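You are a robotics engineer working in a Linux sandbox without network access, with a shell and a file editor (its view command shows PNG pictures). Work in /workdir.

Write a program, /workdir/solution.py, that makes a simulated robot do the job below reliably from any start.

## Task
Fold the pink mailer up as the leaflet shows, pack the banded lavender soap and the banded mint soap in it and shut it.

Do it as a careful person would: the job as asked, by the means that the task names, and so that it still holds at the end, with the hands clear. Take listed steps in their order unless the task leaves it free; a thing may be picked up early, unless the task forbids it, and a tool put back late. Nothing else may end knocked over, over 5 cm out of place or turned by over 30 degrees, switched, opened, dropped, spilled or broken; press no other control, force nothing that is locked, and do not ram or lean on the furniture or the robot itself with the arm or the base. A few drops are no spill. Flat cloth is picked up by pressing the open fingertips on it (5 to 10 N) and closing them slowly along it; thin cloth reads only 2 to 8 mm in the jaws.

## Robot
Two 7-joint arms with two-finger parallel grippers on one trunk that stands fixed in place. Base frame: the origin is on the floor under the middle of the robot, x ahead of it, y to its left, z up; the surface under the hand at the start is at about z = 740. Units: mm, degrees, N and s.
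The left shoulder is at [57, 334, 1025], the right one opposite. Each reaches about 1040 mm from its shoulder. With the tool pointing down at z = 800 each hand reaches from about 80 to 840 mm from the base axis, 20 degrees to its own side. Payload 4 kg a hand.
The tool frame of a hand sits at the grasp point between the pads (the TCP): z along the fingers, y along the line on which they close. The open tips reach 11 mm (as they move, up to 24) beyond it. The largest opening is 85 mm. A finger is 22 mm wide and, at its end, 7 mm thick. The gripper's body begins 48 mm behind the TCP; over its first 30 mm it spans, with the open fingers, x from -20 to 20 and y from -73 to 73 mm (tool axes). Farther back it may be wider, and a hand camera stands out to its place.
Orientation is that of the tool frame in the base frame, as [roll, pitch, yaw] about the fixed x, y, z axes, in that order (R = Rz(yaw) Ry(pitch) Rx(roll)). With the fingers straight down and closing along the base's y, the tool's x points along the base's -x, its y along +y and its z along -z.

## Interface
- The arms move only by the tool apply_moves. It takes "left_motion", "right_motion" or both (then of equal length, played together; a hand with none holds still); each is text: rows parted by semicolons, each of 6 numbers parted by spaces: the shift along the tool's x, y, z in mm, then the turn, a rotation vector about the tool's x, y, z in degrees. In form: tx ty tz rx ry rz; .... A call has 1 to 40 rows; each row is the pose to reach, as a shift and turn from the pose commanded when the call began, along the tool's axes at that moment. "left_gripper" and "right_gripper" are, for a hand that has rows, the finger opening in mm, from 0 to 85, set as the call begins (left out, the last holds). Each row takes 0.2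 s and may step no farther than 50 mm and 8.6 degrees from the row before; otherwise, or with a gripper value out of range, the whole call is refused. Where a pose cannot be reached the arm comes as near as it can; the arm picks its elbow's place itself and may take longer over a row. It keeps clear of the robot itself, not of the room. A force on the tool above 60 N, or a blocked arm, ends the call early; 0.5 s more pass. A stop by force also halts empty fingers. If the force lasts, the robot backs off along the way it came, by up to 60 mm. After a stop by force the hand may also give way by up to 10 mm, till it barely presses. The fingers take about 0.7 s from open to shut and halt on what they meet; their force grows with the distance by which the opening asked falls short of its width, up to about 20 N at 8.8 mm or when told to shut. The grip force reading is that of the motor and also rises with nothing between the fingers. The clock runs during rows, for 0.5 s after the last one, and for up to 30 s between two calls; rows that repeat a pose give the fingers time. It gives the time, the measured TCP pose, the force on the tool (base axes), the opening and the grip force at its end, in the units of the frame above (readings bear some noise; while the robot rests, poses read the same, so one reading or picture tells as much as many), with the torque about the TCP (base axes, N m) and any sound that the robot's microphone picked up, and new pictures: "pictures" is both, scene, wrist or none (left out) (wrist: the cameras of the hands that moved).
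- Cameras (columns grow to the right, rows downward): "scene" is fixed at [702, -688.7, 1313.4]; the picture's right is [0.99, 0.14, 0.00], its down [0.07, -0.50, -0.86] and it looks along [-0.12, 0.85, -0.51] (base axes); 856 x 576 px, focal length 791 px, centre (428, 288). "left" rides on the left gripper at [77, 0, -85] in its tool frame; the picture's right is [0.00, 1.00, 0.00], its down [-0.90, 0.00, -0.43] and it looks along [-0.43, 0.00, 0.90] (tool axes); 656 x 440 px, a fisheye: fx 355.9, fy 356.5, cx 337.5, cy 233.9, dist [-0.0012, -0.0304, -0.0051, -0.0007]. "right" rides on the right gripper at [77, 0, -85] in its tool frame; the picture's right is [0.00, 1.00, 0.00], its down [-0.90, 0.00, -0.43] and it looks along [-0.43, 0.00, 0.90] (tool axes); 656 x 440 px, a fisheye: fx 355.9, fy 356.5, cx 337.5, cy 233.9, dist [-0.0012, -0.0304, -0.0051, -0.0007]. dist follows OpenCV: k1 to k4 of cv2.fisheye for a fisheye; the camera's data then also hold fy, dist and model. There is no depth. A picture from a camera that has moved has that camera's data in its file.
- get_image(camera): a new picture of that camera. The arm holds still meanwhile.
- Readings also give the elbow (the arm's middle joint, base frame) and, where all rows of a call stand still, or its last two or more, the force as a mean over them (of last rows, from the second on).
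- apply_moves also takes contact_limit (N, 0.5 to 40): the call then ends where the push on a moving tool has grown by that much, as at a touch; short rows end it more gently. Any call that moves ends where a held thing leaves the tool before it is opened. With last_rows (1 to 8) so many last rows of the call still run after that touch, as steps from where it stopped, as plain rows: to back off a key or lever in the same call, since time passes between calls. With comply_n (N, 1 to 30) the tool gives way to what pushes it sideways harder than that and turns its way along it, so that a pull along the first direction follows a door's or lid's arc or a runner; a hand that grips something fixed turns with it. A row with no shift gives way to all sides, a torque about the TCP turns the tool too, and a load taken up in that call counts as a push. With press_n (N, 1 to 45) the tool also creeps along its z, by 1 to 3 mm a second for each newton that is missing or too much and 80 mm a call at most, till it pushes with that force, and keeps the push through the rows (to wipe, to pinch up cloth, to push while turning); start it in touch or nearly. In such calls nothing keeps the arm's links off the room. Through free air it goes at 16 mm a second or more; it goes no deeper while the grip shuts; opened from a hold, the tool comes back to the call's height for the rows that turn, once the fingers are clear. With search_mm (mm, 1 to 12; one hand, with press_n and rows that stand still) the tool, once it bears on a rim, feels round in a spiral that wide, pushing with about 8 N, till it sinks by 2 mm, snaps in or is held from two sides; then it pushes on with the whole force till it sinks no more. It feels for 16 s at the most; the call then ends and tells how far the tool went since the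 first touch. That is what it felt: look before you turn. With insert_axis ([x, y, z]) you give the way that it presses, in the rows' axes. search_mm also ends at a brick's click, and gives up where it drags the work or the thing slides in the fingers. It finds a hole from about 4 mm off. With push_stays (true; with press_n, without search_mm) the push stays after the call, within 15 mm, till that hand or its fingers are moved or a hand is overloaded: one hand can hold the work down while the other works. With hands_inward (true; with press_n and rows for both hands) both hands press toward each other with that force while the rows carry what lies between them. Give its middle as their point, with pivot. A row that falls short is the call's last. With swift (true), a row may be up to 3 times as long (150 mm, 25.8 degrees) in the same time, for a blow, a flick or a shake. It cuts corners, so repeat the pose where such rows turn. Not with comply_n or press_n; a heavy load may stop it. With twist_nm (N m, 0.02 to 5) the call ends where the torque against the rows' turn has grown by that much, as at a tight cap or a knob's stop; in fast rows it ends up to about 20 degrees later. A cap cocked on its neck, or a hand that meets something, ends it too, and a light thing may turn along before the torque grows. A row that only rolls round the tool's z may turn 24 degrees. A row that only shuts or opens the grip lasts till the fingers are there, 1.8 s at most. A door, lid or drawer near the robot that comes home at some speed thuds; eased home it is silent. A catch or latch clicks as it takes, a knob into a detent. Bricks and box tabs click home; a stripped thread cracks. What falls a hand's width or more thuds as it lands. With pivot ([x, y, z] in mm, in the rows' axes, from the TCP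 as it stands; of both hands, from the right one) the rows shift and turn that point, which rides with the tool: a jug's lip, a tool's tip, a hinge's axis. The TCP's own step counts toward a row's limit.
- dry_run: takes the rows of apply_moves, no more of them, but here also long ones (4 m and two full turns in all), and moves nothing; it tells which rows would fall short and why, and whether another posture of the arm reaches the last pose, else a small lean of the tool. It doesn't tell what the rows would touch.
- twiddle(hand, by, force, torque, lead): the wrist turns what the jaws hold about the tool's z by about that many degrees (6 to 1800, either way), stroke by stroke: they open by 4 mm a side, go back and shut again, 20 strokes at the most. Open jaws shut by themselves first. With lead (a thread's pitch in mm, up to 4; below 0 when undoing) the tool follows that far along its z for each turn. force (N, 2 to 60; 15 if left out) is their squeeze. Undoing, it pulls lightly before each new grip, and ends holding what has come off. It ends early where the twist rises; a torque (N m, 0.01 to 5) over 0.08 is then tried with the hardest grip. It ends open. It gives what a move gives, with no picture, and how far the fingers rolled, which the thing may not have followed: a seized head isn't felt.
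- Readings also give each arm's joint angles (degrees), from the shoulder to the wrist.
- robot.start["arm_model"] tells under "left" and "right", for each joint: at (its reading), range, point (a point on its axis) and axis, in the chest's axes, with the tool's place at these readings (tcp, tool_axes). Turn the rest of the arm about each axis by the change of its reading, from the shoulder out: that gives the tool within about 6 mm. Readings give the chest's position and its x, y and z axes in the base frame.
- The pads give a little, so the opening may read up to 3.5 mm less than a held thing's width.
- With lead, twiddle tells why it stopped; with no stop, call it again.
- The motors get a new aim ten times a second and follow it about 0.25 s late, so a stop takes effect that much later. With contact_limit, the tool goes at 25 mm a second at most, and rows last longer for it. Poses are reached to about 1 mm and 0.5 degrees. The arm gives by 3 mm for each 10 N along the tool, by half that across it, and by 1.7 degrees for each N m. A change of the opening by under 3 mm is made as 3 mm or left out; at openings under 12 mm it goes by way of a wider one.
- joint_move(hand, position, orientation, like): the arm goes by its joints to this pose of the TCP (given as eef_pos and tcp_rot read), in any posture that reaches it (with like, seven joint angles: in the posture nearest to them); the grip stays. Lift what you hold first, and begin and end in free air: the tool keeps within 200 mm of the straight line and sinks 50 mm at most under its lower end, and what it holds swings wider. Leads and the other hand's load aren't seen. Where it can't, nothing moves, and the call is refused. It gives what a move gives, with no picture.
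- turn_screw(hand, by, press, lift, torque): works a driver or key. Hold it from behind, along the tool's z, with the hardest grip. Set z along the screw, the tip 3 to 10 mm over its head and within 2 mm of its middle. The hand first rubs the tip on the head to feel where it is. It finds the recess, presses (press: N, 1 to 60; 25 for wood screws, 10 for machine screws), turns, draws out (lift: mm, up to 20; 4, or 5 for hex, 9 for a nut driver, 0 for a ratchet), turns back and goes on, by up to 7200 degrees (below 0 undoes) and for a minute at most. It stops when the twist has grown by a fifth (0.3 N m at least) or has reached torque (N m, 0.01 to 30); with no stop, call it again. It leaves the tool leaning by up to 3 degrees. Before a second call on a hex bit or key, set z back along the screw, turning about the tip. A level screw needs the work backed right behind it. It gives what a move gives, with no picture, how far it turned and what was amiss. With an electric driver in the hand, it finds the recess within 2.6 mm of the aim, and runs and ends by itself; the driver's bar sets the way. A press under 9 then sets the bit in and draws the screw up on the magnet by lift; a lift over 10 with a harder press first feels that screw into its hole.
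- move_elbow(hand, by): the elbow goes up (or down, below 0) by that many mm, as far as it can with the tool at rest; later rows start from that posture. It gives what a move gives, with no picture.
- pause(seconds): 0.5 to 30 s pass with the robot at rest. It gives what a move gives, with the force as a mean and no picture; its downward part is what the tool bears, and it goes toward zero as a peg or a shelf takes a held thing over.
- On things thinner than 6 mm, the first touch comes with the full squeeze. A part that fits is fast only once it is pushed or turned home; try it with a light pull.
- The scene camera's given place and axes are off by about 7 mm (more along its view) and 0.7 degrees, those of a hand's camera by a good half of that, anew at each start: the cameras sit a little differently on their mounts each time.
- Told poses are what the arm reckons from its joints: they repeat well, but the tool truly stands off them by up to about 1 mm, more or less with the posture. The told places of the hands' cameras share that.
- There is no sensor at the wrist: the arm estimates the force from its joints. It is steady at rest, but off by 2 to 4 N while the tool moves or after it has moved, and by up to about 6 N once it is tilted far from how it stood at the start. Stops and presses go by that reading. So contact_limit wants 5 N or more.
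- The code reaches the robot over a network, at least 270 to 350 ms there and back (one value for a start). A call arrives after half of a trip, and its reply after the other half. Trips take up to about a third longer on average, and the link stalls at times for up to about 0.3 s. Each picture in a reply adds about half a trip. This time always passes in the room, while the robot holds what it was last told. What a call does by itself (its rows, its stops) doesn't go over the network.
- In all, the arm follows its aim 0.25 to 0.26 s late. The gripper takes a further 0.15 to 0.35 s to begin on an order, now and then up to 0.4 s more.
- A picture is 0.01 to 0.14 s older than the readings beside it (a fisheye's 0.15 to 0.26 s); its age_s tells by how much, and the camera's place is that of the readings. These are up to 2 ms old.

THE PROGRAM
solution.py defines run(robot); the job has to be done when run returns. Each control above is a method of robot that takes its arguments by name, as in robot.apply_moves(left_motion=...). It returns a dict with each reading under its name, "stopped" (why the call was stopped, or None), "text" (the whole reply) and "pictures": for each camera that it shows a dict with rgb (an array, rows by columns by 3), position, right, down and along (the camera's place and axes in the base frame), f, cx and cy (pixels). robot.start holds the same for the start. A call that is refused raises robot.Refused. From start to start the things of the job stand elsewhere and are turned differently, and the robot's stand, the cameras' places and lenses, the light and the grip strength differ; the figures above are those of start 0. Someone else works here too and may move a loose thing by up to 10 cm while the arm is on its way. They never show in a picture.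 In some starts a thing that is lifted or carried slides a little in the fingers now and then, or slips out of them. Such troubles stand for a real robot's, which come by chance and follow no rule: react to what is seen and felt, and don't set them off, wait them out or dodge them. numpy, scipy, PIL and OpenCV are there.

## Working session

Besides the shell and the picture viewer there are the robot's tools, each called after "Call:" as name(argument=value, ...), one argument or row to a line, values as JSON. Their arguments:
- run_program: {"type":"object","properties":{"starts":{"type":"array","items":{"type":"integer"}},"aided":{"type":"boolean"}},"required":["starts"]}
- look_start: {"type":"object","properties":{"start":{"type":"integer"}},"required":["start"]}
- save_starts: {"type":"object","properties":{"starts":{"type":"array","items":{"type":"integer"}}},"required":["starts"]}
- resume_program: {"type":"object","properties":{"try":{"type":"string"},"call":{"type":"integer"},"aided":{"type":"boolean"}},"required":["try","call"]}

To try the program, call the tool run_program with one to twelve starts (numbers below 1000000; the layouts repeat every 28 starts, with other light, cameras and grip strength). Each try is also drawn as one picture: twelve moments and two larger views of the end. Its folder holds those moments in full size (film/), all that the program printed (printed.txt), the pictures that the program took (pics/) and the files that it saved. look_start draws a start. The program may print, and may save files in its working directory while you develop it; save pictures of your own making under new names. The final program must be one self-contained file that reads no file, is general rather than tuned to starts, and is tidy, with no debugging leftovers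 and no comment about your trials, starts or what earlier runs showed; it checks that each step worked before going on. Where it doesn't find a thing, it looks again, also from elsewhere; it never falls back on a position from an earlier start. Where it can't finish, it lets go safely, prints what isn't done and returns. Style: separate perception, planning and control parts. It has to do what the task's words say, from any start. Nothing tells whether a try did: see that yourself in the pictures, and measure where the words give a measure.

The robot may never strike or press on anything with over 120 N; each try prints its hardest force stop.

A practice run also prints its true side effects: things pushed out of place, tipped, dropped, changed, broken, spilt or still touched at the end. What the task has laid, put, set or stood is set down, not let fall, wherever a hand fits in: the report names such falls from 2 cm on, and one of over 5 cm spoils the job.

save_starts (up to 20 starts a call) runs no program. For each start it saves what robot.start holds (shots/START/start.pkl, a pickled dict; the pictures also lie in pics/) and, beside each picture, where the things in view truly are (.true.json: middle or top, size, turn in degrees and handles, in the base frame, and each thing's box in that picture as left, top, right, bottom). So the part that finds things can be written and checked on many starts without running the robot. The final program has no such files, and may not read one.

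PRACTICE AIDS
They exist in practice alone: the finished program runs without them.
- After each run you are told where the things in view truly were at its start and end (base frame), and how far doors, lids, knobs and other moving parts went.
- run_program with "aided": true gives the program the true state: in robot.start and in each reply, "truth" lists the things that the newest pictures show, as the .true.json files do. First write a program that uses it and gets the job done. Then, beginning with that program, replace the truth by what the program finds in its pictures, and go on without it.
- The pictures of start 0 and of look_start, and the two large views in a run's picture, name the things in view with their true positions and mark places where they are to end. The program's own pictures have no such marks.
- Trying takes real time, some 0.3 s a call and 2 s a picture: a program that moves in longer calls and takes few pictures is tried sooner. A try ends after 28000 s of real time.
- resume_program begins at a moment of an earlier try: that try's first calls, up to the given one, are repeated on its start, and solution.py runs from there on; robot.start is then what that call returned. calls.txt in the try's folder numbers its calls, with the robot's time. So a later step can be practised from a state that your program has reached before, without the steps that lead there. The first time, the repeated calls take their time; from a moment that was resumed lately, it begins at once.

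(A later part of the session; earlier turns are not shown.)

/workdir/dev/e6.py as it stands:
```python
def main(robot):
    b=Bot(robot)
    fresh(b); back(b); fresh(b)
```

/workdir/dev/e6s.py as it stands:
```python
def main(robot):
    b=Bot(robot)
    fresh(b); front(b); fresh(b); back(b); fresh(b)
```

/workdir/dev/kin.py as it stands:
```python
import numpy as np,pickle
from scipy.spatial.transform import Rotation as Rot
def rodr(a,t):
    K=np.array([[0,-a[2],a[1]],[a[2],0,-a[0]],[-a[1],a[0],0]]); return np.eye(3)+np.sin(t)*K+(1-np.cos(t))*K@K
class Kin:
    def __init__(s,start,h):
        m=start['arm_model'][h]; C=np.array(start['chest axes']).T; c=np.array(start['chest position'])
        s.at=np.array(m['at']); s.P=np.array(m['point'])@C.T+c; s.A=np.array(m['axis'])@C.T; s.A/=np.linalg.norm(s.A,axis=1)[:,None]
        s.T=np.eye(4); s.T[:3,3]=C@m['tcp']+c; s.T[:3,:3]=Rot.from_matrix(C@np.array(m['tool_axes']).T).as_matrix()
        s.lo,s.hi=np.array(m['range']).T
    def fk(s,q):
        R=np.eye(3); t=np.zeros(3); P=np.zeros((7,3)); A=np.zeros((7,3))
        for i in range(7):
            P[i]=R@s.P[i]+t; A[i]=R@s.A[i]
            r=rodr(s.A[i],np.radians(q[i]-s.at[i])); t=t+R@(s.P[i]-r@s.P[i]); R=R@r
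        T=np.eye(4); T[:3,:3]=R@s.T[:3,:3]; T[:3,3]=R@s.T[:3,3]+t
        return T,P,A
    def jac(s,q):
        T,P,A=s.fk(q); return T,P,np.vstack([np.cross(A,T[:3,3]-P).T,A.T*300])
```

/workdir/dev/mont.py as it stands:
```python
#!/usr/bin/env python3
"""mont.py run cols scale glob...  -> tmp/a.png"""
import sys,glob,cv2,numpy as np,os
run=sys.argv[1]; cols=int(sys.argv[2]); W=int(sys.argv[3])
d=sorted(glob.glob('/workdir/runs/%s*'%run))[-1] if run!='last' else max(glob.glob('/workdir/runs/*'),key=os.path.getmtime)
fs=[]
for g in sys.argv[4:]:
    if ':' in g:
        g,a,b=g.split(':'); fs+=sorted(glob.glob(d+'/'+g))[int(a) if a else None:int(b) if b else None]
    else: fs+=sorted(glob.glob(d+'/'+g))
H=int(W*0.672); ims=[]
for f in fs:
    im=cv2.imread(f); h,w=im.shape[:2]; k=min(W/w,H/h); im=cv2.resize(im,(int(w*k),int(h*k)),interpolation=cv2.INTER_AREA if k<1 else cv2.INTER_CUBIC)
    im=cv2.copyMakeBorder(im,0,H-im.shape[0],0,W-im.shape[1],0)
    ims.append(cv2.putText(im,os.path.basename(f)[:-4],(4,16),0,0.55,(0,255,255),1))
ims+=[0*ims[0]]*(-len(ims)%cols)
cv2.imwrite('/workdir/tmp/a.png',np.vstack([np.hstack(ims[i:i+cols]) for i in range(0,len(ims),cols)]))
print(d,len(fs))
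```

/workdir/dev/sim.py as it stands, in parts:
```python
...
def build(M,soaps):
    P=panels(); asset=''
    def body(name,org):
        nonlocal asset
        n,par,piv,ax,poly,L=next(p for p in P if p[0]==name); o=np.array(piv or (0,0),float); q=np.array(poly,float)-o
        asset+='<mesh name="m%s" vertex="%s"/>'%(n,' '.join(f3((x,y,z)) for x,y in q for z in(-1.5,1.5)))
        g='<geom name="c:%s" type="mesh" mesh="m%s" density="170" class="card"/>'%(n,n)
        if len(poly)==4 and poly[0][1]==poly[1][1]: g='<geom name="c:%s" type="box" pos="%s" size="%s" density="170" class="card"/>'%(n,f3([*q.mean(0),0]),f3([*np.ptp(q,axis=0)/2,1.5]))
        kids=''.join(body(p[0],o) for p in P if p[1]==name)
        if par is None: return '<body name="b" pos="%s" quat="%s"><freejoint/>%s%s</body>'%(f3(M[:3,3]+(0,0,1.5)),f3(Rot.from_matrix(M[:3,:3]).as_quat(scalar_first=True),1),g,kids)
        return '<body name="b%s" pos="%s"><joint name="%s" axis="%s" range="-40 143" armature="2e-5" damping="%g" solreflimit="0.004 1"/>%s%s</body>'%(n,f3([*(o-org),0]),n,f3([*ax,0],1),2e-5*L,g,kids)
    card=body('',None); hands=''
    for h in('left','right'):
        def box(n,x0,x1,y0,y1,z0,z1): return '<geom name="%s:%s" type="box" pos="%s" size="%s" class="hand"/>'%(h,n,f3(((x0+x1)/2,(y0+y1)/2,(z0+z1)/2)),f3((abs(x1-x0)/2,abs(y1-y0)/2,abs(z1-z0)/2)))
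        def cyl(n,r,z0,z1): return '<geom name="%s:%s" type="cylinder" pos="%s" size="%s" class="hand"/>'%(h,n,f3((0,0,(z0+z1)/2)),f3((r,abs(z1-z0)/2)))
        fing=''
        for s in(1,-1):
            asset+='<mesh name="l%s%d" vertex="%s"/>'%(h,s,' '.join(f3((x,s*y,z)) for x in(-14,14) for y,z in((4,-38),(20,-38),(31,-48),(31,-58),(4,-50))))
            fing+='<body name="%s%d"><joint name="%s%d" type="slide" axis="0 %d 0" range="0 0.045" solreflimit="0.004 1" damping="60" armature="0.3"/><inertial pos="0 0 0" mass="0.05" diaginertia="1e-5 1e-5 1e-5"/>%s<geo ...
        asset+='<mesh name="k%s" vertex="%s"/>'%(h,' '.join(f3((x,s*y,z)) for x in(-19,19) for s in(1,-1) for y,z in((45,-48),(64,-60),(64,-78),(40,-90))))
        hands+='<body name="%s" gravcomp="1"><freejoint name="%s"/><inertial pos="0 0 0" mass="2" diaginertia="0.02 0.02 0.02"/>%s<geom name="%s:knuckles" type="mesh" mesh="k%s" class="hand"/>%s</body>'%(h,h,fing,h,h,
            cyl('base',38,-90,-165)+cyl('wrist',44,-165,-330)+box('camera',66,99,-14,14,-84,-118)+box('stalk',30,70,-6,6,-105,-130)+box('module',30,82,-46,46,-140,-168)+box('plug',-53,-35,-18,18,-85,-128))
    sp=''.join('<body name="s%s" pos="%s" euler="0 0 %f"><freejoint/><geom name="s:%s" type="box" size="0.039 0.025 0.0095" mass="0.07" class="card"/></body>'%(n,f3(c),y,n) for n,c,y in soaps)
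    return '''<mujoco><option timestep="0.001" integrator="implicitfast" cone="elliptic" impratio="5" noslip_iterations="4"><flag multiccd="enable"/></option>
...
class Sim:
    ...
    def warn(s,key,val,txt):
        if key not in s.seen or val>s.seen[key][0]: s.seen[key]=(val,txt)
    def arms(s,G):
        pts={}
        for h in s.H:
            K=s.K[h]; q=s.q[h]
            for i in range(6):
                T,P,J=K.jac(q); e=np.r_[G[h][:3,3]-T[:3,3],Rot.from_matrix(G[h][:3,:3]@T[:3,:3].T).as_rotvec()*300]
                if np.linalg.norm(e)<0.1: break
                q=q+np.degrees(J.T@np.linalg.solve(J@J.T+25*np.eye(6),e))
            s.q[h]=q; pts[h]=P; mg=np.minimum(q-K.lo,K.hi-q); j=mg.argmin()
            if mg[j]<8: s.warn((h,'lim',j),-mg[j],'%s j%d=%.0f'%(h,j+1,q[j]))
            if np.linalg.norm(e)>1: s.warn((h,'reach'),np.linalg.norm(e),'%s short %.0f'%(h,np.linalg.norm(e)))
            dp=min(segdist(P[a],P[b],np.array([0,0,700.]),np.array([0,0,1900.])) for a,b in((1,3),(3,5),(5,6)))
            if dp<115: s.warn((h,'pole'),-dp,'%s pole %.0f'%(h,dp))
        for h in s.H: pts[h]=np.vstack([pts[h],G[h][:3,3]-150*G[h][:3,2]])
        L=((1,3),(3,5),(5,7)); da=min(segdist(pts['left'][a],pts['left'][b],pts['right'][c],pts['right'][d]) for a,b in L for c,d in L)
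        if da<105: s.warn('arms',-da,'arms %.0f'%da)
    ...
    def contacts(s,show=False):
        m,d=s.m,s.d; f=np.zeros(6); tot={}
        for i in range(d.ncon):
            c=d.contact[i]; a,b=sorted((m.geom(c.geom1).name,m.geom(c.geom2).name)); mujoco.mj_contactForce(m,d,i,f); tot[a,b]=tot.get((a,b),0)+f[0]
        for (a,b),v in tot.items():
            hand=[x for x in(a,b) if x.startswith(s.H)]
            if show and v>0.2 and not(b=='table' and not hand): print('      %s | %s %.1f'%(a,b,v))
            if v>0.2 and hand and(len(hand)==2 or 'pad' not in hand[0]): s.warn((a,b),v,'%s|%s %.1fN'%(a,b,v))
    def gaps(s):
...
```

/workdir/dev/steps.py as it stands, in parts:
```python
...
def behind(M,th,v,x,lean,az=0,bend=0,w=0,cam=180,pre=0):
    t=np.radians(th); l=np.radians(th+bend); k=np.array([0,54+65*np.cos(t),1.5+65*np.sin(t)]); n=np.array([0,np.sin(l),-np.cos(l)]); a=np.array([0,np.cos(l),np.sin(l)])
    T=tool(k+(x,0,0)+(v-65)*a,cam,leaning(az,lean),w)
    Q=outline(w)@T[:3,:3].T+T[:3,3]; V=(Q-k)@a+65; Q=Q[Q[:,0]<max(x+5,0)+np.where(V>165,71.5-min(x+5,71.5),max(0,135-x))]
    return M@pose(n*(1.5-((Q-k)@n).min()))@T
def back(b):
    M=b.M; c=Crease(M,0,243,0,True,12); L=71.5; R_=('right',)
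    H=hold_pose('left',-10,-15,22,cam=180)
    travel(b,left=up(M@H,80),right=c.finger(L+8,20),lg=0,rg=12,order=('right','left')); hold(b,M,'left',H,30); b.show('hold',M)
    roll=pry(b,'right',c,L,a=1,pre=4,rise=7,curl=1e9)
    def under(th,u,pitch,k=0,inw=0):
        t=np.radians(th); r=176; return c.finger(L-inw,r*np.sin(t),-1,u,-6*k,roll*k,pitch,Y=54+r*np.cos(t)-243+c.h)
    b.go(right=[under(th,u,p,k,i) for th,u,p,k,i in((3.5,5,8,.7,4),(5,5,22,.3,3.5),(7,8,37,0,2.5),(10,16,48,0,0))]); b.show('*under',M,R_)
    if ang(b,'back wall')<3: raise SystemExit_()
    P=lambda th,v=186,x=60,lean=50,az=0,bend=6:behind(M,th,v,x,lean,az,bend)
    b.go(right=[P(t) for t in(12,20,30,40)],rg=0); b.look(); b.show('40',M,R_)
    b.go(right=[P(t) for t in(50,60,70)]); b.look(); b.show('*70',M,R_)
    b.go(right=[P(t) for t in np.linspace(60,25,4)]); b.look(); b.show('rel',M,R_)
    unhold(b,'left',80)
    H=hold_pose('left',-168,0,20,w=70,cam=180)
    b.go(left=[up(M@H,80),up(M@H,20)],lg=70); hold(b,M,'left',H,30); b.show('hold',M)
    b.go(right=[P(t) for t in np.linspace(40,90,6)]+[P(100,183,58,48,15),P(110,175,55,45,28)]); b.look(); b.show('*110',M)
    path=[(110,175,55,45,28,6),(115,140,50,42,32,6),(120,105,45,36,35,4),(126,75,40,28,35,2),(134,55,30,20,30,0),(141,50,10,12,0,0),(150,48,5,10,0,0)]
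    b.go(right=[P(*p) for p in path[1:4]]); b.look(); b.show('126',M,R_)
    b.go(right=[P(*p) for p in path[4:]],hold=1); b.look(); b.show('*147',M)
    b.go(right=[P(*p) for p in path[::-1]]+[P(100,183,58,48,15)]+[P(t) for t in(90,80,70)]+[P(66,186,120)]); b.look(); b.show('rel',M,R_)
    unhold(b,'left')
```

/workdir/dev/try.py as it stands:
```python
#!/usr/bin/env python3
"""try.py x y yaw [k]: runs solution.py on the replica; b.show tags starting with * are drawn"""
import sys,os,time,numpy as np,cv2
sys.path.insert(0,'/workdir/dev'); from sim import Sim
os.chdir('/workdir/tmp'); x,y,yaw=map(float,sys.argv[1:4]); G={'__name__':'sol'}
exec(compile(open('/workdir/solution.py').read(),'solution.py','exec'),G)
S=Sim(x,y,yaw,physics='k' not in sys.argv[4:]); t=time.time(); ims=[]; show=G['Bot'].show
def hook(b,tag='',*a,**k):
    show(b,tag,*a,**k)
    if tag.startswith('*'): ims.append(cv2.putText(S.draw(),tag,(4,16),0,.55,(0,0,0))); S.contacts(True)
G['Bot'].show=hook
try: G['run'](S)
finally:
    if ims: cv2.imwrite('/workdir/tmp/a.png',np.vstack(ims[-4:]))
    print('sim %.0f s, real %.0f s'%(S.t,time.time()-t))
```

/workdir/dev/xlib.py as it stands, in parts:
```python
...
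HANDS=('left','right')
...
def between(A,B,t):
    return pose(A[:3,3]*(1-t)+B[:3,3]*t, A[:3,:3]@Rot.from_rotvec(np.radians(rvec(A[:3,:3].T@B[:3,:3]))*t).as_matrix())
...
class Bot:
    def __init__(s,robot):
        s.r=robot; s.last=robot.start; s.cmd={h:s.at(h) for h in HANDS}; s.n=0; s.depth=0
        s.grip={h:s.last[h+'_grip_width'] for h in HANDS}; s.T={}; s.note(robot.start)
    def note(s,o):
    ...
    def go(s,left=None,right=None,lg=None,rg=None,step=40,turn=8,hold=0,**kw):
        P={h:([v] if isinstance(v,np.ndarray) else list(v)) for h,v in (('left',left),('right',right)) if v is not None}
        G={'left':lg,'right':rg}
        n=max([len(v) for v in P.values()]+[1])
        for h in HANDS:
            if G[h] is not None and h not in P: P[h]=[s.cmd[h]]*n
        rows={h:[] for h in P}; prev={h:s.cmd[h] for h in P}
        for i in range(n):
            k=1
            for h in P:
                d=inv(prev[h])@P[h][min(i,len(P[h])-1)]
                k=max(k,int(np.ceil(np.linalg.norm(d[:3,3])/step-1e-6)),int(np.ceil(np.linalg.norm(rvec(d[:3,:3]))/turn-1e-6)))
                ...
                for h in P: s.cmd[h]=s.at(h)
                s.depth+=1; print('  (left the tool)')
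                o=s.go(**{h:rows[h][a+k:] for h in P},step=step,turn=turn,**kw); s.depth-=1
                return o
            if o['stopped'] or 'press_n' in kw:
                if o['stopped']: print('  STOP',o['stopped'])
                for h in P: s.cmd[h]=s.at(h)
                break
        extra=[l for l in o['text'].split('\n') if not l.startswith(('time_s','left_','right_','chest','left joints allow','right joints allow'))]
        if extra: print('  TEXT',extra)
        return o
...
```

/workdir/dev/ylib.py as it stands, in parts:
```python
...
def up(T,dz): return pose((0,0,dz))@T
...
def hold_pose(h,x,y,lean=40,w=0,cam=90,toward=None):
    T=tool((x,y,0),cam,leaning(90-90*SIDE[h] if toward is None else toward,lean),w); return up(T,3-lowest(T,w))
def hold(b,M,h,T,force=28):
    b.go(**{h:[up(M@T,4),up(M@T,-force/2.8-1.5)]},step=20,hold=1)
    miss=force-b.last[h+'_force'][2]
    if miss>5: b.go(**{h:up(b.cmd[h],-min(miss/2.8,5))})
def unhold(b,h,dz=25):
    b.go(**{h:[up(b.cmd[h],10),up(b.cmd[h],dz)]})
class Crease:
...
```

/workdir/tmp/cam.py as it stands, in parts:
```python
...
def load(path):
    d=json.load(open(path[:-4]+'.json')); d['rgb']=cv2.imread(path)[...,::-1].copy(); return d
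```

View /workdir/tmp/a.png

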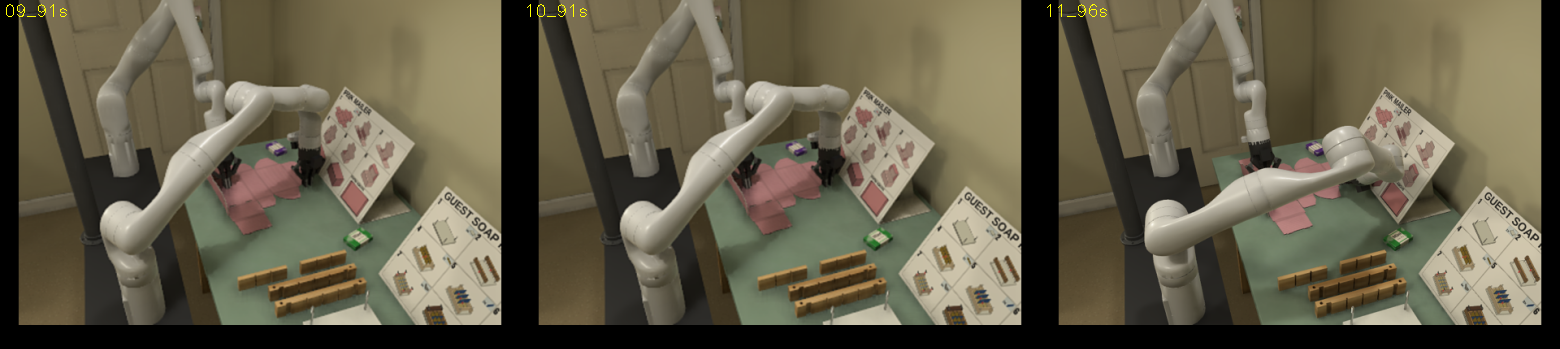

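```bash
cd /workdir && python3 - <<'E'
s=open('dev/ylib.py').read()
a=s.index('def hold(b'); e=s.index('def unhold')
s=s[:a]+'''def hold(b,M,h,T,force=28):
    d=force/2.8+1.5; A=up(M@T,5); n=int(np.ceil(np.linalg.norm(A[:3,3]-b.cmd[h][:3,3])/25))
    b.go(**{h:[between(b.cmd[h],A,(i+1)/n) for i in range(n)]+[up(M@T,z) for z in(1,-2,-6,-d)]},hold=1)
    miss=force-b.last[h+'_force'][2]
    if miss>5: b.go(**{h:up(b.cmd[h],-min(miss/2.8,8))})
'''+s[e:]
open('dev/ylib.py','w').write(s)
s=open('dev/xlib.py').read()
s=s.replace("G={'left':lg,'right':rg}\n","G={'left':lg,'right':rg}; G={h:None if v==s.grip[h] else v for h,v in G.items()}\n")
s=s.replace("('time_s','left_'","('time_s','stops so far','left_'")
s=s.replace("s.grip={h:s.last[h+'_grip_width'] for h in HANDS}","s.grip={h:round(s.last[h+'_grip_width']) for h in HANDS}")
open('dev/xlib.py','w').write(s)
s=open('dev/steps.py').read()
s=s.replace("H=hold_pose('left',-10,-15,22,cam=180)","H=hold_pose('left',10,8,30,cam=180)")
open('dev/steps.py','w').write(s)
s=open('dev/sim.py').read()
s=s.replace("((4,-38),(20,-38),(31,-48),(31,-58),(4,-50))","((4,-38),(20,-38),(31,-48),(46,-72),(30,-72),(4,-50))")
s=s.replace("            if np.linalg.norm(e)>1:","            if abs(q[5])<12: s.warn((h,'sing'),-abs(q[5]),'%s j6=%.0f'%(h,q[5]))\n            if np.linalg.norm(e)>1:")
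open('dev/sim.py','w').write(s)
E
./mk dev/steps.py dev/e6s.py && python3 dev/try.py 391 85 -85.5 | grep '!' | cut -c1-170; ./mk dev/steps.py dev/e6.py
```

```text
    ! [7] right j6=10
```

Call:
resume_program(
  try="020_start22",
  call=25,
  aided=true,
)

```text
start 22: the program ran to its end; ended at 124 s after 30 calls; force stops 1, the hardest at 60 N; side effects: none; picture: runs/023_start22/film.png
truly, at the start (base frame, mm): pink mailer middle [391.0, 85.0, 741.0], turned -86.0 degrees; banded lavender soap middle [627.0, 276.0, 749.0], turned -74.0 degrees; pink mailer inside top [395.0, 85.0, 743.0], turned -86.0 degrees; banded mint soap middle [683.0, -276.0, 749.0], turned 19.0 degrees; clamp bar middle [357.0, -620.0, 747.0], turned -89.0 degrees; clamp bar middle [292.0, -620.0, 747.0], turned -91.0 degrees; pink mailer left back ear middle [468.0, 200.0, 741.0], turned to 0.0 degrees (shut 90.0, open 0.0); pink mailer left inner wall middle [376.0, 276.0, 741.0], turned to 0.0 degrees (shut 90.0, open 0.0); pink mailer left wall top middle [379.0, 241.0, 741.0], turned to 0.0 degrees (shut 90.0, open 0.0); pink mailer left outer wall middle [382.0, 205.0, 741.0], turned to -0.0 degrees (shut 90.0, open 0.0); pink mailer left lid wing middle [554.0, 199.0, 741.0], turned to 0.0 degrees (shut 90.0, open 0.0); long mould wall middle [485.0, -445.0, 761.0], turned 180.0 degrees; mould base middle [500.0, -620.0, 783.0], turned -90.0 degrees; short mould wall middle [365.0, -337.0, 761.0], turned 180.0 degrees; pink mailer back wall middle [478.0, 92.0, 741.0], turned to -0.0 degrees (shut 90.0, open 0.0); long mould wall middle [485.0, -393.0, 761.0], turned 180.0 degrees
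truly, at the end (base frame, mm): pink mailer middle [395.0, 85.0, 742.0], turned -81.0 degrees; banded lavender soap middle [627.0, 276.0, 749.0], turned -74.0 degrees; pink mailer inside top [398.0, 86.0, 743.0], turned -81.0 degrees; banded mint soap middle [683.0, -276.0, 749.0], turned 19.0 degrees; pink mailer left wall top middle [371.0, 240.0, 742.0], turned to -0.7 degrees (shut 90.0, open 0.0); pink mailer left inner wall middle [366.0, 275.0, 742.0], turned to 0.7 degrees (shut 90.0, open 0.0); pink mailer left outer wall middle [377.0, 205.0, 742.0], turned to 0.0 degrees (shut 90.0, open 0.0); pink mailer left front ear middle [319.0, 184.0, 772.0], turned to -6.4 degrees (shut 90.0, open 0.0); pink mailer left back ear middle [462.0, 205.0, 742.0], turned to 0.0 degrees (shut 90.0, open 0.0); pink mailer left lid wing middle [549.0, 210.0, 742.0], turned to -0.0 degrees (shut 90.0, open 0.0); pink mailer front wall middle [338.0, 77.0, 774.0], turned to 84.5 degrees (shut 90.0, open 0.0); pink mailer back wall middle [480.0, 98.0, 742.0], turned to 0.4 degrees (shut 90.0, open 0.0); pink mailer right back ear middle [495.0, -10.0, 742.0], turned to 0.1 degrees (shut 90.0, open 0.0); pink mailer right lid wing middle [579.0, 11.0, 742.0], turned to -0.0 degrees (shut 90.0, open 0.0); pink mailer right wall top middle [418.0, -70.0, 742.0], turned to -0.0 degrees (shut 90.0, open 0.0); pink mailer right outer wall middle [413.0, -35.0, 742.0], turned to 0.1 degrees (shut 90.0, open 0.0)
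truly, parts that move: pink mailer left back ear turns from 90 (shut) to 0 (open) degrees: 0 at the start, 0 to 0 on the way, 0 at the end; pink mailer left inner wall turns from 90 (shut) to 0 (open) degrees: 0 at the start, 0 to 0.8 on the way, 0.7 at the end; pink mailer left wall top turns from 90 (shut) to 0 (open) degrees: 0 at the start, -0.7 to 0 on the way, -0.7 at the end; pink mailer left outer wall turns from 90 (shut) to 0 (open) degrees: -0 at the start, -0 to 0.2 on the way, 0 at the end; pink mailer left lid wing turns from 90 (shut) to 0 (open) degrees: 0 at the start, 0 to 0 on the way, -0 at the end; pink mailer back wall turns from 90 (shut) to 0 (open) degrees: -0 at the start, -0 to 6.2 on the way, 0.4 at the end; pink mailer front wall turns from 90 (shut) to 0 (open) degrees: 84.9 at the start, 84.5 to 84.9 on the way, 84.5 at the end; pink mailer right front ear turns from 90 (shut) to 0 (open) degrees: -6.5 at the start, -6.5 to -6.4 on the way, -6.4 at the end
hold [6] t=87 L e(-0.3,-0.1,11.2) F(-4.0,-2.3,28.9) w0 R e(-0.2,-0.5,0.3) F(-0.4,0.4,0.8) w13 | 394,84,741 y-85 t0 FW=85 LFE=-6 RFE=-6
pre [7] t=89 R e(3.4,0.3,-0.2) F(2.5,2.5,1.5) w12 | 394,84,741 y-85 t0 FW=85 LFE=-6 RFE=-6
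B [8] t=91 R e(2.8,0.9,0.2) F(3.3,2.0,1.3) w12 | 394,84,741 y-84 t0 BW=1 FW=85 LFE=-6 L=1 RFE=-6
*under [9] t=94 R e(-0.2,-0.5,1.1) F(0.7,1.8,1.3) w12 | 395,84,741 y-83 t0 BW=6 FW=85 LFE=-6 L=4 RFE=-6
  STOP stopped in row 2 (right hand): the force on the tool passed its limit at 60 N (the readings are from after the stop); the commanded pose is now the measured one
  TEXT ['stopped in row 2 (right hand): the force on the tool passed its limit at 60 N (the readings are from after the stop); the commanded pose is now the measured one']
40 [11] t=95 R e(0.0,0.0,0.0) F(2.8,-0.8,2.7) w0 | 395,85,741 y-83 t0 BW=4 FW=85 LFE=-6 L=3 RFE=-6
*70 [13] t=97 R e(-1.0,0.1,0.3) F(1.5,0.1,2.7) w0 | 395,85,741 y-81 t0 FW=85 LFE=-6 L=-1 RFE=-6
rel [15] t=100 R e(0.7,0.3,-0.8) F(1.6,2.5,1.5) w0 | 395,85,741 y-81 t0 FW=84 LFE=-6 L=-1 RFE=-6
hold [19] t=108 L e(0.3,-0.2,17.2) F(1.2,-1.2,24.1) w74 R e(0.1,-0.1,-0.6) F(1.3,1.4,2.5) w0 | 395,85,742 y-81 t0 FW=84 LFE=-6 L=-1 RFE=-6?
*110 [21] t=111 L e(0.3,0.0,17.3) F(1.6,-0.1,25.2) w74 R e(-0.5,-0.0,-1.1) F(1.3,0.3,2.6) w0 | 395,85,742 y-81 t0 FW=84 LFE=-6 L=-1? RFE=-6
126 [23] t=113 R e(-0.5,-0.2,-0.9) F(3.0,-0.3,2.6) w0 | 395,85,742 y-81 t0 FW=84 LFE=-6 L=-1? RFE=-6
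*147 [25] t=116 L e(0.3,0.0,17.3) F(1.7,-0.1,25.6) w74 R e(-0.6,-0.3,-0.7) F(1.3,2.5,0.9) w0 | 395,85,742 y-81 t0 FW=84 LFE=-6 RFE=-6
rel [27] t=121 R e(-1.0,-0.8,0.2) F(2.5,-0.4,4.8) w0 | 395,85,742 y-81 t0 FW=84 LFE=-6 RFE=-6?
  (left the tool)
```

```bash
cd /workdir && ls runs/023_start22/film runs/023_start22/pics | head -50 | tr '\n' ' '; python3 - <<'E'
import pickle,numpy as np
from scipy.spatial.transform import Rotation as Rot
np.set_printoptions(precision=1,suppress=True,linewidth=200)
L=pickle.load(open('/workdir/runs/023_start22/log.pkl','rb'))
for c,r,o in L[5:8]:
    for T in [c['right']]+r['right']: print('   ',T[:3,3],Rot.from_matrix(T[:3,:3]).as_euler('xyz',degrees=True))
    print(o['right_eef_pos'],o['right_tcp_rot'],o['right_force'],o['right_joint angles'],o['right_grip_width'],o['right_elbow'])
E
python3 dev/mont.py 023 2 760 'pics/*scene.png:1:3'
```

```text
runs/023_start22/film: 00_69s.png 01_69s.png 02_76s.png 03_83s.png 04_95s.png 05_95s.png 06_101s.png 07_107s.png 08_114s.png 09_116s.png 10_124s.png 11_124s.png  runs/023_start22/pics: 036_scene.json 036_scene.png 037_scene.json 037_scene.png 051_scene.json 051_scene.png 053_scene.json 053_scene.png 055_scene.json 055_scene.png 062_scene.json 062_scene.png 064_scene.json 064_scene.png 066_scene.json 066_scene.png 068_scene.json 068_scene.png 071_scene.json 071_scene.png     [641.2  28.7 766.7] [165.    0.   89.6]
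    [642.6  27.4 768.6] [167.5  -4.   90.5]
    [644.1  26.1 770.5] [170.1  -8.   91.3]
    [645.4  24.2 770.3] [173.2 -15.   92.6]
    [646.8  22.2 770.1] [176.2 -22.   93.6]
    [647.5  21.5 769. ] [178.1 -29.5  94.7]
    [648.2  20.8 768. ] [180.  -37.   95.6]
    [647.4  22.  768. ] [180.  -42.5  95.6]
    [646.6  23.2 768.1] [180.  -48.   95.6]
[646.1, 23.4, 769.2] [179.8, -48.0, 95.8] [1.9, -0.5, 1.3] [-4.2, 73.4, -37.0, 63.9, -17.8, 46.1, 100.6] 11.8 [461.0, -366.1, 1149.0]
    [646.6  23.2 768.1] [180.  -48.   95.6]
    [657.   27.6 742.5] [180.  -49.   95.6]
    [667.3  31.9 717. ] [180.  -50.   95.6]
    [672.6  32.4 742.6] [180.  -50.   95.6]
    [664.5  31.6 772.1] [180.  -50.   95.6]
    [656.3  30.8 801.6] [180.  -50.   95.6]
    [640.9  29.3 824.2] [180.  -50.   95.6]
    [625.5  27.8 846.9] [180.  -50.   95.6]
    [610.1  26.3 869.6] [180.  -50.   95.6]
[649.9, 24.1, 763.7] [180.0, -48.4, 95.8] [-0.5, -2.9, 2.7] [-4.0, 74.6, -37.1, 62.4, -17.7, 46.9, 101.0] 0.0 [462.8, -365.2, 1141.0]
    [649.9  24.1 763.7] [180.  -48.4  95.8]
    [634.   24.1 796.6] [180.  -48.8  95.7]
    [618.1  24.1 829.6] [180.  -49.2  95.7]
    [602.2  24.  862.5] [180.  -49.6  95.6]
    [586.4  24.  895.4] [-180.   -50.    95.6]
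    [557.8  21.2 916.6] [180.  -50.   95.6]
    [525.4  18.1 932. ] [180.  -50.   95.6]
[525.4, 19.1, 932.3] [179.8, -49.8, 95.3] [0.2, -1.5, 2.7] [-13.7, 49.7, -46.7, 92.2, -23.8, 39.0, 95.7] 0.0 [367.1, -412.8, 1300.1]
/workdir/runs/023_start22 2
```

View /workdir/tmp/a.png

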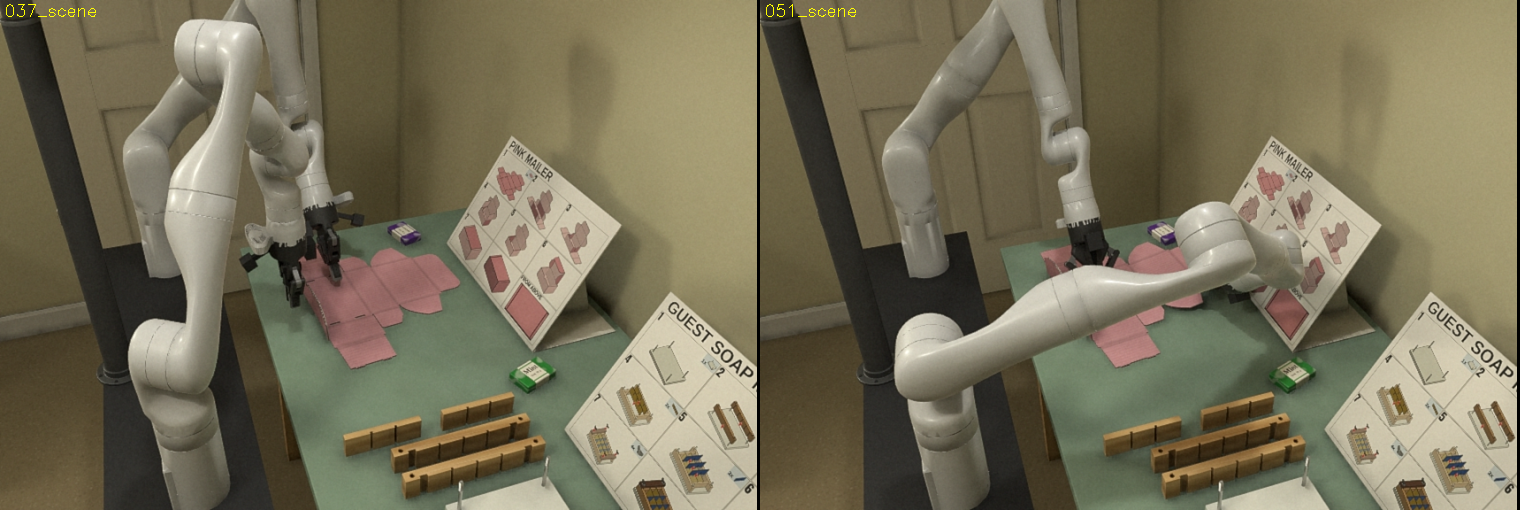

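```bash
cd /workdir && python3 - <<'E'
s=open('dev/steps.py').read()
s=s.replace("Q=Q[Q[:,0]<max(x+5,0)+np.where(V>165,71.5-min(x+5,71.5),max(0,135-x))]","Q=Q[Q[:,0]<np.maximum(x+5,np.interp(V,[63,70,83,97,113,144,163.5,170],[135,90,114,126,132,132,77,71.5]))]")
open('dev/steps.py','w').write(s)
s=open('dev/sim.py').read()
s=s.replace("            if v>0.2 and hand and(len(hand)==2 or 'pad' not in hand[0])","            if v>0.2 and hand and(len(hand)==2 or 'pad' not in hand[0] or v>40)")
open('dev/sim.py','w').write(s)
E
./mk dev/steps.py dev/e6s.py && python3 dev/try.py 391 85 -85.5 | grep -v '  c:' | tail -n +9| cut -c1-170; ./mk dev/steps.py dev/e6.py
```

```text
B [22] t=32 R e(3.4,0.2,0.5) F(5.4,0.2,1.2) w12 | 392,81,741 y-84 t0 BW=1 FW=80 L=1
*under [23] t=34 R e(1.0,0.2,-0.6) F(1.8,0.3,-0.6) w12 | 392,80,741 y-84 t0 BW=6 FW=80 L=5
    ! [24] right:pad1|table 81.9N
40 [25] t=36 R e(0.9,0.6,-0.7) F(1.8,1.0,-0.8) w-0 | 392,80,741 y-84 t0 BW=34 FW=80 L=12 TF=4
*70 [27] t=38 R e(0.4,0.8,-0.2) F(0.9,1.3,-0.1) w-0 | 392,80,741 y-84 t0 BW=63 FW=80 L=13 TF=5
rel [29] t=40 R e(0.1,0.0,-0.1) F(0.2,0.1,-0.1) w-0 | 392,80,741 y-84 t0 BW=28 FW=80
hold [32] t=45 L e(0.9,-0.0,12.0) F(-3.0,-0.0,31.6) w70 R e(0.1,0.1,-0.1) F(0.2,0.1,-0.1) w-0 | 392,79,741 y-84 t0 BW=28 FW=80
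*110 [34] t=48 L e(1.9,-0.1,12.0) F(-1.3,-0.1,31.2) w70 R e(0.2,0.8,0.0) F(0.7,1.4,0.4) w-0 | 391,78,741 y-85 t0 BW=105 FW=80 L=12
126 [36] t=50 R e(-0.5,1.1,1.2) F(-0.2,2.1,3.1) w-0 | 391,77,741 y-85 t0 BW=122 FW=80 L=3
*147 [38] t=52 L e(1.8,-0.1,12.0) F(-1.4,-0.2,31.3) w70 R e(2.9,3.7,3.8) F(5.5,5.9,11.1) w-0 | 390,78,741 y-85 t0 BW=141 FW=80 LBE=-3 RBE=-3
rel [40] t=56 R e(-0.0,-0.0,0.0) F(-0.0,0.0,-0.0) w-0 | 389,77,741 y-85 t0 BW=78 FW=80
sim 57 s, real 16 s
```

```bash
cd /workdir && python3 - <<'E'
s=open('dev/steps.py').read()
s=s.replace("Q=Q[Q[:,0]<np.maximum(x+5,np.interp(V,[63,70,83,97,113,144,163.5,170],[135,90,114,126,132,132,77,71.5]))]","Q=Q[Q[:,0]<(71.5 if th<105 else 135)]")
open('dev/steps.py','w').write(s)
E
./mk dev/steps.py dev/e6s.py && python3 dev/try.py 391 85 -85.5 | grep '!' | cut -c1-170; ./mk dev/steps.py dev/e6.py
```

```text
    ! [7] right j6=10Traceback (most recent call last):
  File "/workdir/dev/try.py", line 12, in <module>
    try: G['run'](S)
         ~~~~~~~~^^^
  File "solution.py", line 22, in run
    try: main(robot)
         ~~~~^^^^^^^
  File "solution.py", line 261, in main
    fresh(b); front(b); fresh(b); back(b); fresh(b)
                                  ~~~~^^^
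  File "solution.py", line 257, in back
    b.go(right=[P(*p) for p in path[::-1]]+[P(100,183,58,48,15)]+[P(t) for t in(90,80,70)]+[P(66,186,120)]); b.look(); b.show('rel',M,R_)
                                                                                            ~^^^^^^^^^^^^
  File "solution.py", line 246, in <lambda>
    P=lambda th,v=186,x=60,lean=50,az=0,bend=6:behind(M,th,v,x,lean,az,bend)
                                               ~~~~~~^^^^^^^^^^^^^^^^^^^^^^^
  File "solution.py", line 236, in behind
    return M@pose(n*(1.5-((Q-k)@n).min()))@T
                         ~~~~~~~~~~~~~^^
    return umr_minimum(a, axis, None, out, keepdims, initial, where)
ValueError: zero-size array to reduction operation minimum which has no identity
```

Call:
resume_program(
  try="020_start22",
  call=25,
  aided=true,
)

```text
start 22: the program crashed; ended at 115 s after 24 calls; force stops 0; side effects: mailer back is still touched; mailer left inner is still touched; picture: runs/024_start22/film.png
truly, at the start (base frame, mm): pink mailer middle [391.0, 85.0, 741.0], turned -86.0 degrees; banded lavender soap middle [627.0, 276.0, 749.0], turned -74.0 degrees; pink mailer inside top [395.0, 85.0, 743.0], turned -86.0 degrees; banded mint soap middle [683.0, -276.0, 749.0], turned 19.0 degrees; clamp bar middle [357.0, -620.0, 747.0], turned -89.0 degrees; clamp bar middle [292.0, -620.0, 747.0], turned -91.0 degrees; pink mailer left back ear middle [468.0, 200.0, 741.0], turned to 0.0 degrees (shut 90.0, open 0.0); pink mailer left inner wall middle [376.0, 276.0, 741.0], turned to 0.0 degrees (shut 90.0, open 0.0); pink mailer left wall top middle [379.0, 241.0, 741.0], turned to 0.0 degrees (shut 90.0, open 0.0); pink mailer left outer wall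 middle [382.0, 205.0, 741.0], turned to -0.0 degrees (shut 90.0, open 0.0); pink mailer left lid wing middle [554.0, 199.0, 741.0], turned to 0.0 degrees (shut 90.0, open 0.0); long mould wall middle [485.0, -445.0, 761.0], turned 180.0 degrees; mould base middle [500.0, -620.0, 783.0], turned -90.0 degrees; short mould wall middle [365.0, -337.0, 761.0], turned 180.0 degrees; pink mailer back wall middle [478.0, 92.0, 741.0], turned to -0.0 degrees (shut 90.0, open 0.0); long mould wall middle [485.0, -393.0, 761.0], turned 180.0 degrees
truly, at the end (base frame, mm): pink mailer middle [394.0, 84.0, 741.0], turned -83.0 degrees; banded lavender soap middle [627.0, 276.0, 749.0], turned -74.0 degrees; pink mailer inside top [398.0, 85.0, 743.0], turned -83.0 degrees; banded mint soap middle [683.0, -276.0, 749.0], turned 19.0 degrees; pink mailer left wall top middle [376.0, 240.0, 741.0], turned to -0.8 degrees (shut 90.0, open 0.0); pink mailer left inner wall middle [372.0, 275.0, 741.0], turned to 0.9 degrees (shut 90.0, open 0.0); pink mailer back wall middle [424.0, 88.0, 763.0], turned to 138.1 degrees (shut 90.0, open 0.0); pink mailer left outer wall middle [381.0, 205.0, 741.0], turned to -0.0 degrees (shut 90.0, open 0.0); pink mailer lid middle [360.0, 81.0, 819.0], turned to 1.5 degrees (shut 90.0, open 0.0); pink mailer left back ear middle [414.0, 196.0, 764.0], turned to -4.1 degrees (shut 90.0, open 0.0); pink mailer front wall middle [338.0, 78.0, 774.0], turned to 84.8 degrees (shut 90.0, open 0.0); pink mailer left front ear middle [323.0, 186.0, 772.0], turned to -6.4 degrees (shut 90.0, open 0.0); pink mailer left lid wing middle [349.0, 181.0, 819.0], turned to 0.0 degrees (shut 90.0, open 0.0); pink mailer right back ear middle [439.0, -20.0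, 764.0], turned to -4.1 degrees (shut 90.0, open 0.0); pink mailer right lid wing middle [372.0, -20.0, 819.0], turned to 0.0 degrees (shut 90.0, open 0.0); pink mailer right outer wall middle [408.0, -36.0, 741.0], turned to 0.0 degrees (shut 90.0, open 0.0)
truly, parts that move: pink mailer left back ear turns from 90 (shut) to 0 (open) degrees: 0 at the start, -4.1 to 0 on the way, -4.1 at the end; pink mailer left inner wall turns from 90 (shut) to 0 (open) degrees: 0 at the start, 0 to 0.9 on the way, 0.9 at the end; pink mailer left wall top turns from 90 (shut) to 0 (open) degrees: 0 at the start, -0.8 to 0 on the way, -0.8 at the end; pink mailer left outer wall turns from 90 (shut) to 0 (open) degrees: -0 at the start, -0.1 to 0.2 on the way, -0 at the end; pink mailer left lid wing turns from 90 (shut) to 0 (open) degrees: 0 at the start, 0 to 0 on the way, 0 at the end; pink mailer back wall turns from 90 (shut) to 0 (open) degrees: -0 at the start, -0 to 138.1 on the way, 138.1 at the end; pink mailer front wall turns from 90 (shut) to 0 (open) degrees: 84.9 at the start, 84.8 to 84.9 on the way, 84.8 at the end; pink mailer right front ear turns from 90 (shut) to 0 (open) degrees: -6.5 at the start, -6.5 to -6.4 on the way, -6.4 at the end
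 R e(3.4,0.3,-0.2) F(2.5,2.5,1.5) w12 | 394,84,741 y-85 t0 FW=85 LFE=-6 RFE=-6
B [8] t=91 R e(2.8,0.9,0.2) F(3.3,2.0,1.3) w12 | 394,84,741 y-84 t0 BW=1 FW=85 LFE=-6 L=1 RFE=-6
*under [9] t=94 R e(-0.2,-0.5,1.1) F(0.7,1.8,1.3) w12 | 395,84,741 y-83 t0 BW=6 FW=85 LFE=-6 L=4 RFE=-6
40 [11] t=95 R e(0.2,0.6,0.7) F(2.9,3.6,2.3) w0 | 395,84,741 y-83 t0 BW=35 FW=85 LFE=-6 L=11 RFE=-6 TF=1
*70 [13] t=97 R e(0.1,-0.2,0.4) F(2.0,1.4,2.7) w0 | 395,84,741 y-83 t0 BW=67 FW=85 LFE=-6 L=10 RFE=-6 TF=2
rel [15] t=100 R e(-0.3,-0.3,0.1) F(2.1,1.1,3.2) w0 | 395,84,741 y-83 t0 BW=28 FW=85 LFE=-6 RFE=-6 TF=1
hold [18] t=107 L e(0.5,0.5,10.2) F(-1.2,-1.9,29.8) w73 R e(0.2,-0.5,-0.1) F(1.6,1.7,1.3) w0 | 395,84,742 y-83 t0 BW=28? FW=85 LFE=-6 RFE=-6? TF=1
*110 [20] t=110 L e(0.4,0.3,10.4) F(-0.6,-1.3,28.6) w73 R e(-0.2,-0.8,0.6) F(1.0,1.5,4.1) w0 | 394,84,742 y-83 t0 BW=107 FW=85? LBE=-2 LFE=-6 L=7 RFE=-6
126 [22] t=112 R e(-0.4,0.2,0.5) F(-0.8,-0.2,4.3) w0 | 394,84,742 y-83 t0 BW=121 FW=85 LBE=-1 LFE=-6 L=3 RFE=-6?
*147 [24] t=114 L e(0.5,0.3,10.3) F(-0.3,-1.1,28.7) w73 R e(2.3,3.1,3.6) F(4.0,5.0,6.0) w0 | 394,84,741 y-83 t0 BW=138 FW=85 LBE=-4 LFE=-6 L=2 RBE=-4 RFE=-6?
Traceback (most recent call last):
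  File "solution.py", line 22, in run
    try: main(robot)
         ~~~~^^^^^^^
  File "solution.py", line 261, in main
    fresh(b); back(b); fresh(b)
              ~~~~^^^
  File "solution.py", line 257, in back
    b.go(right=[P(*p) for p in path[::-1]]+[P(100,183,58,48,15)]+[P(t) for t in(90,80,70)]+[P(66,186,120)]); b.look(); b.show('rel',M,R_)
                                                                                            ~^^^^^^^^^^^^
  File "solution.py", line 246, in <lambda>
    P=lambda th,v=186,x=60,lean=50,az=0,bend=6:behind(M,th,v,x,lean,az,bend)
                                               ~~~~~~^^^^^^^^^^^^^^^^^^^^^^^
  File "solution.py", line 236, in behind
    return M@pose(n*(1.5-((Q-k)@n).min()))@T
                         ~~~~~~~~~~~~~^^
ValueError: zero-size array to reduction operation minimum which has no identity
```

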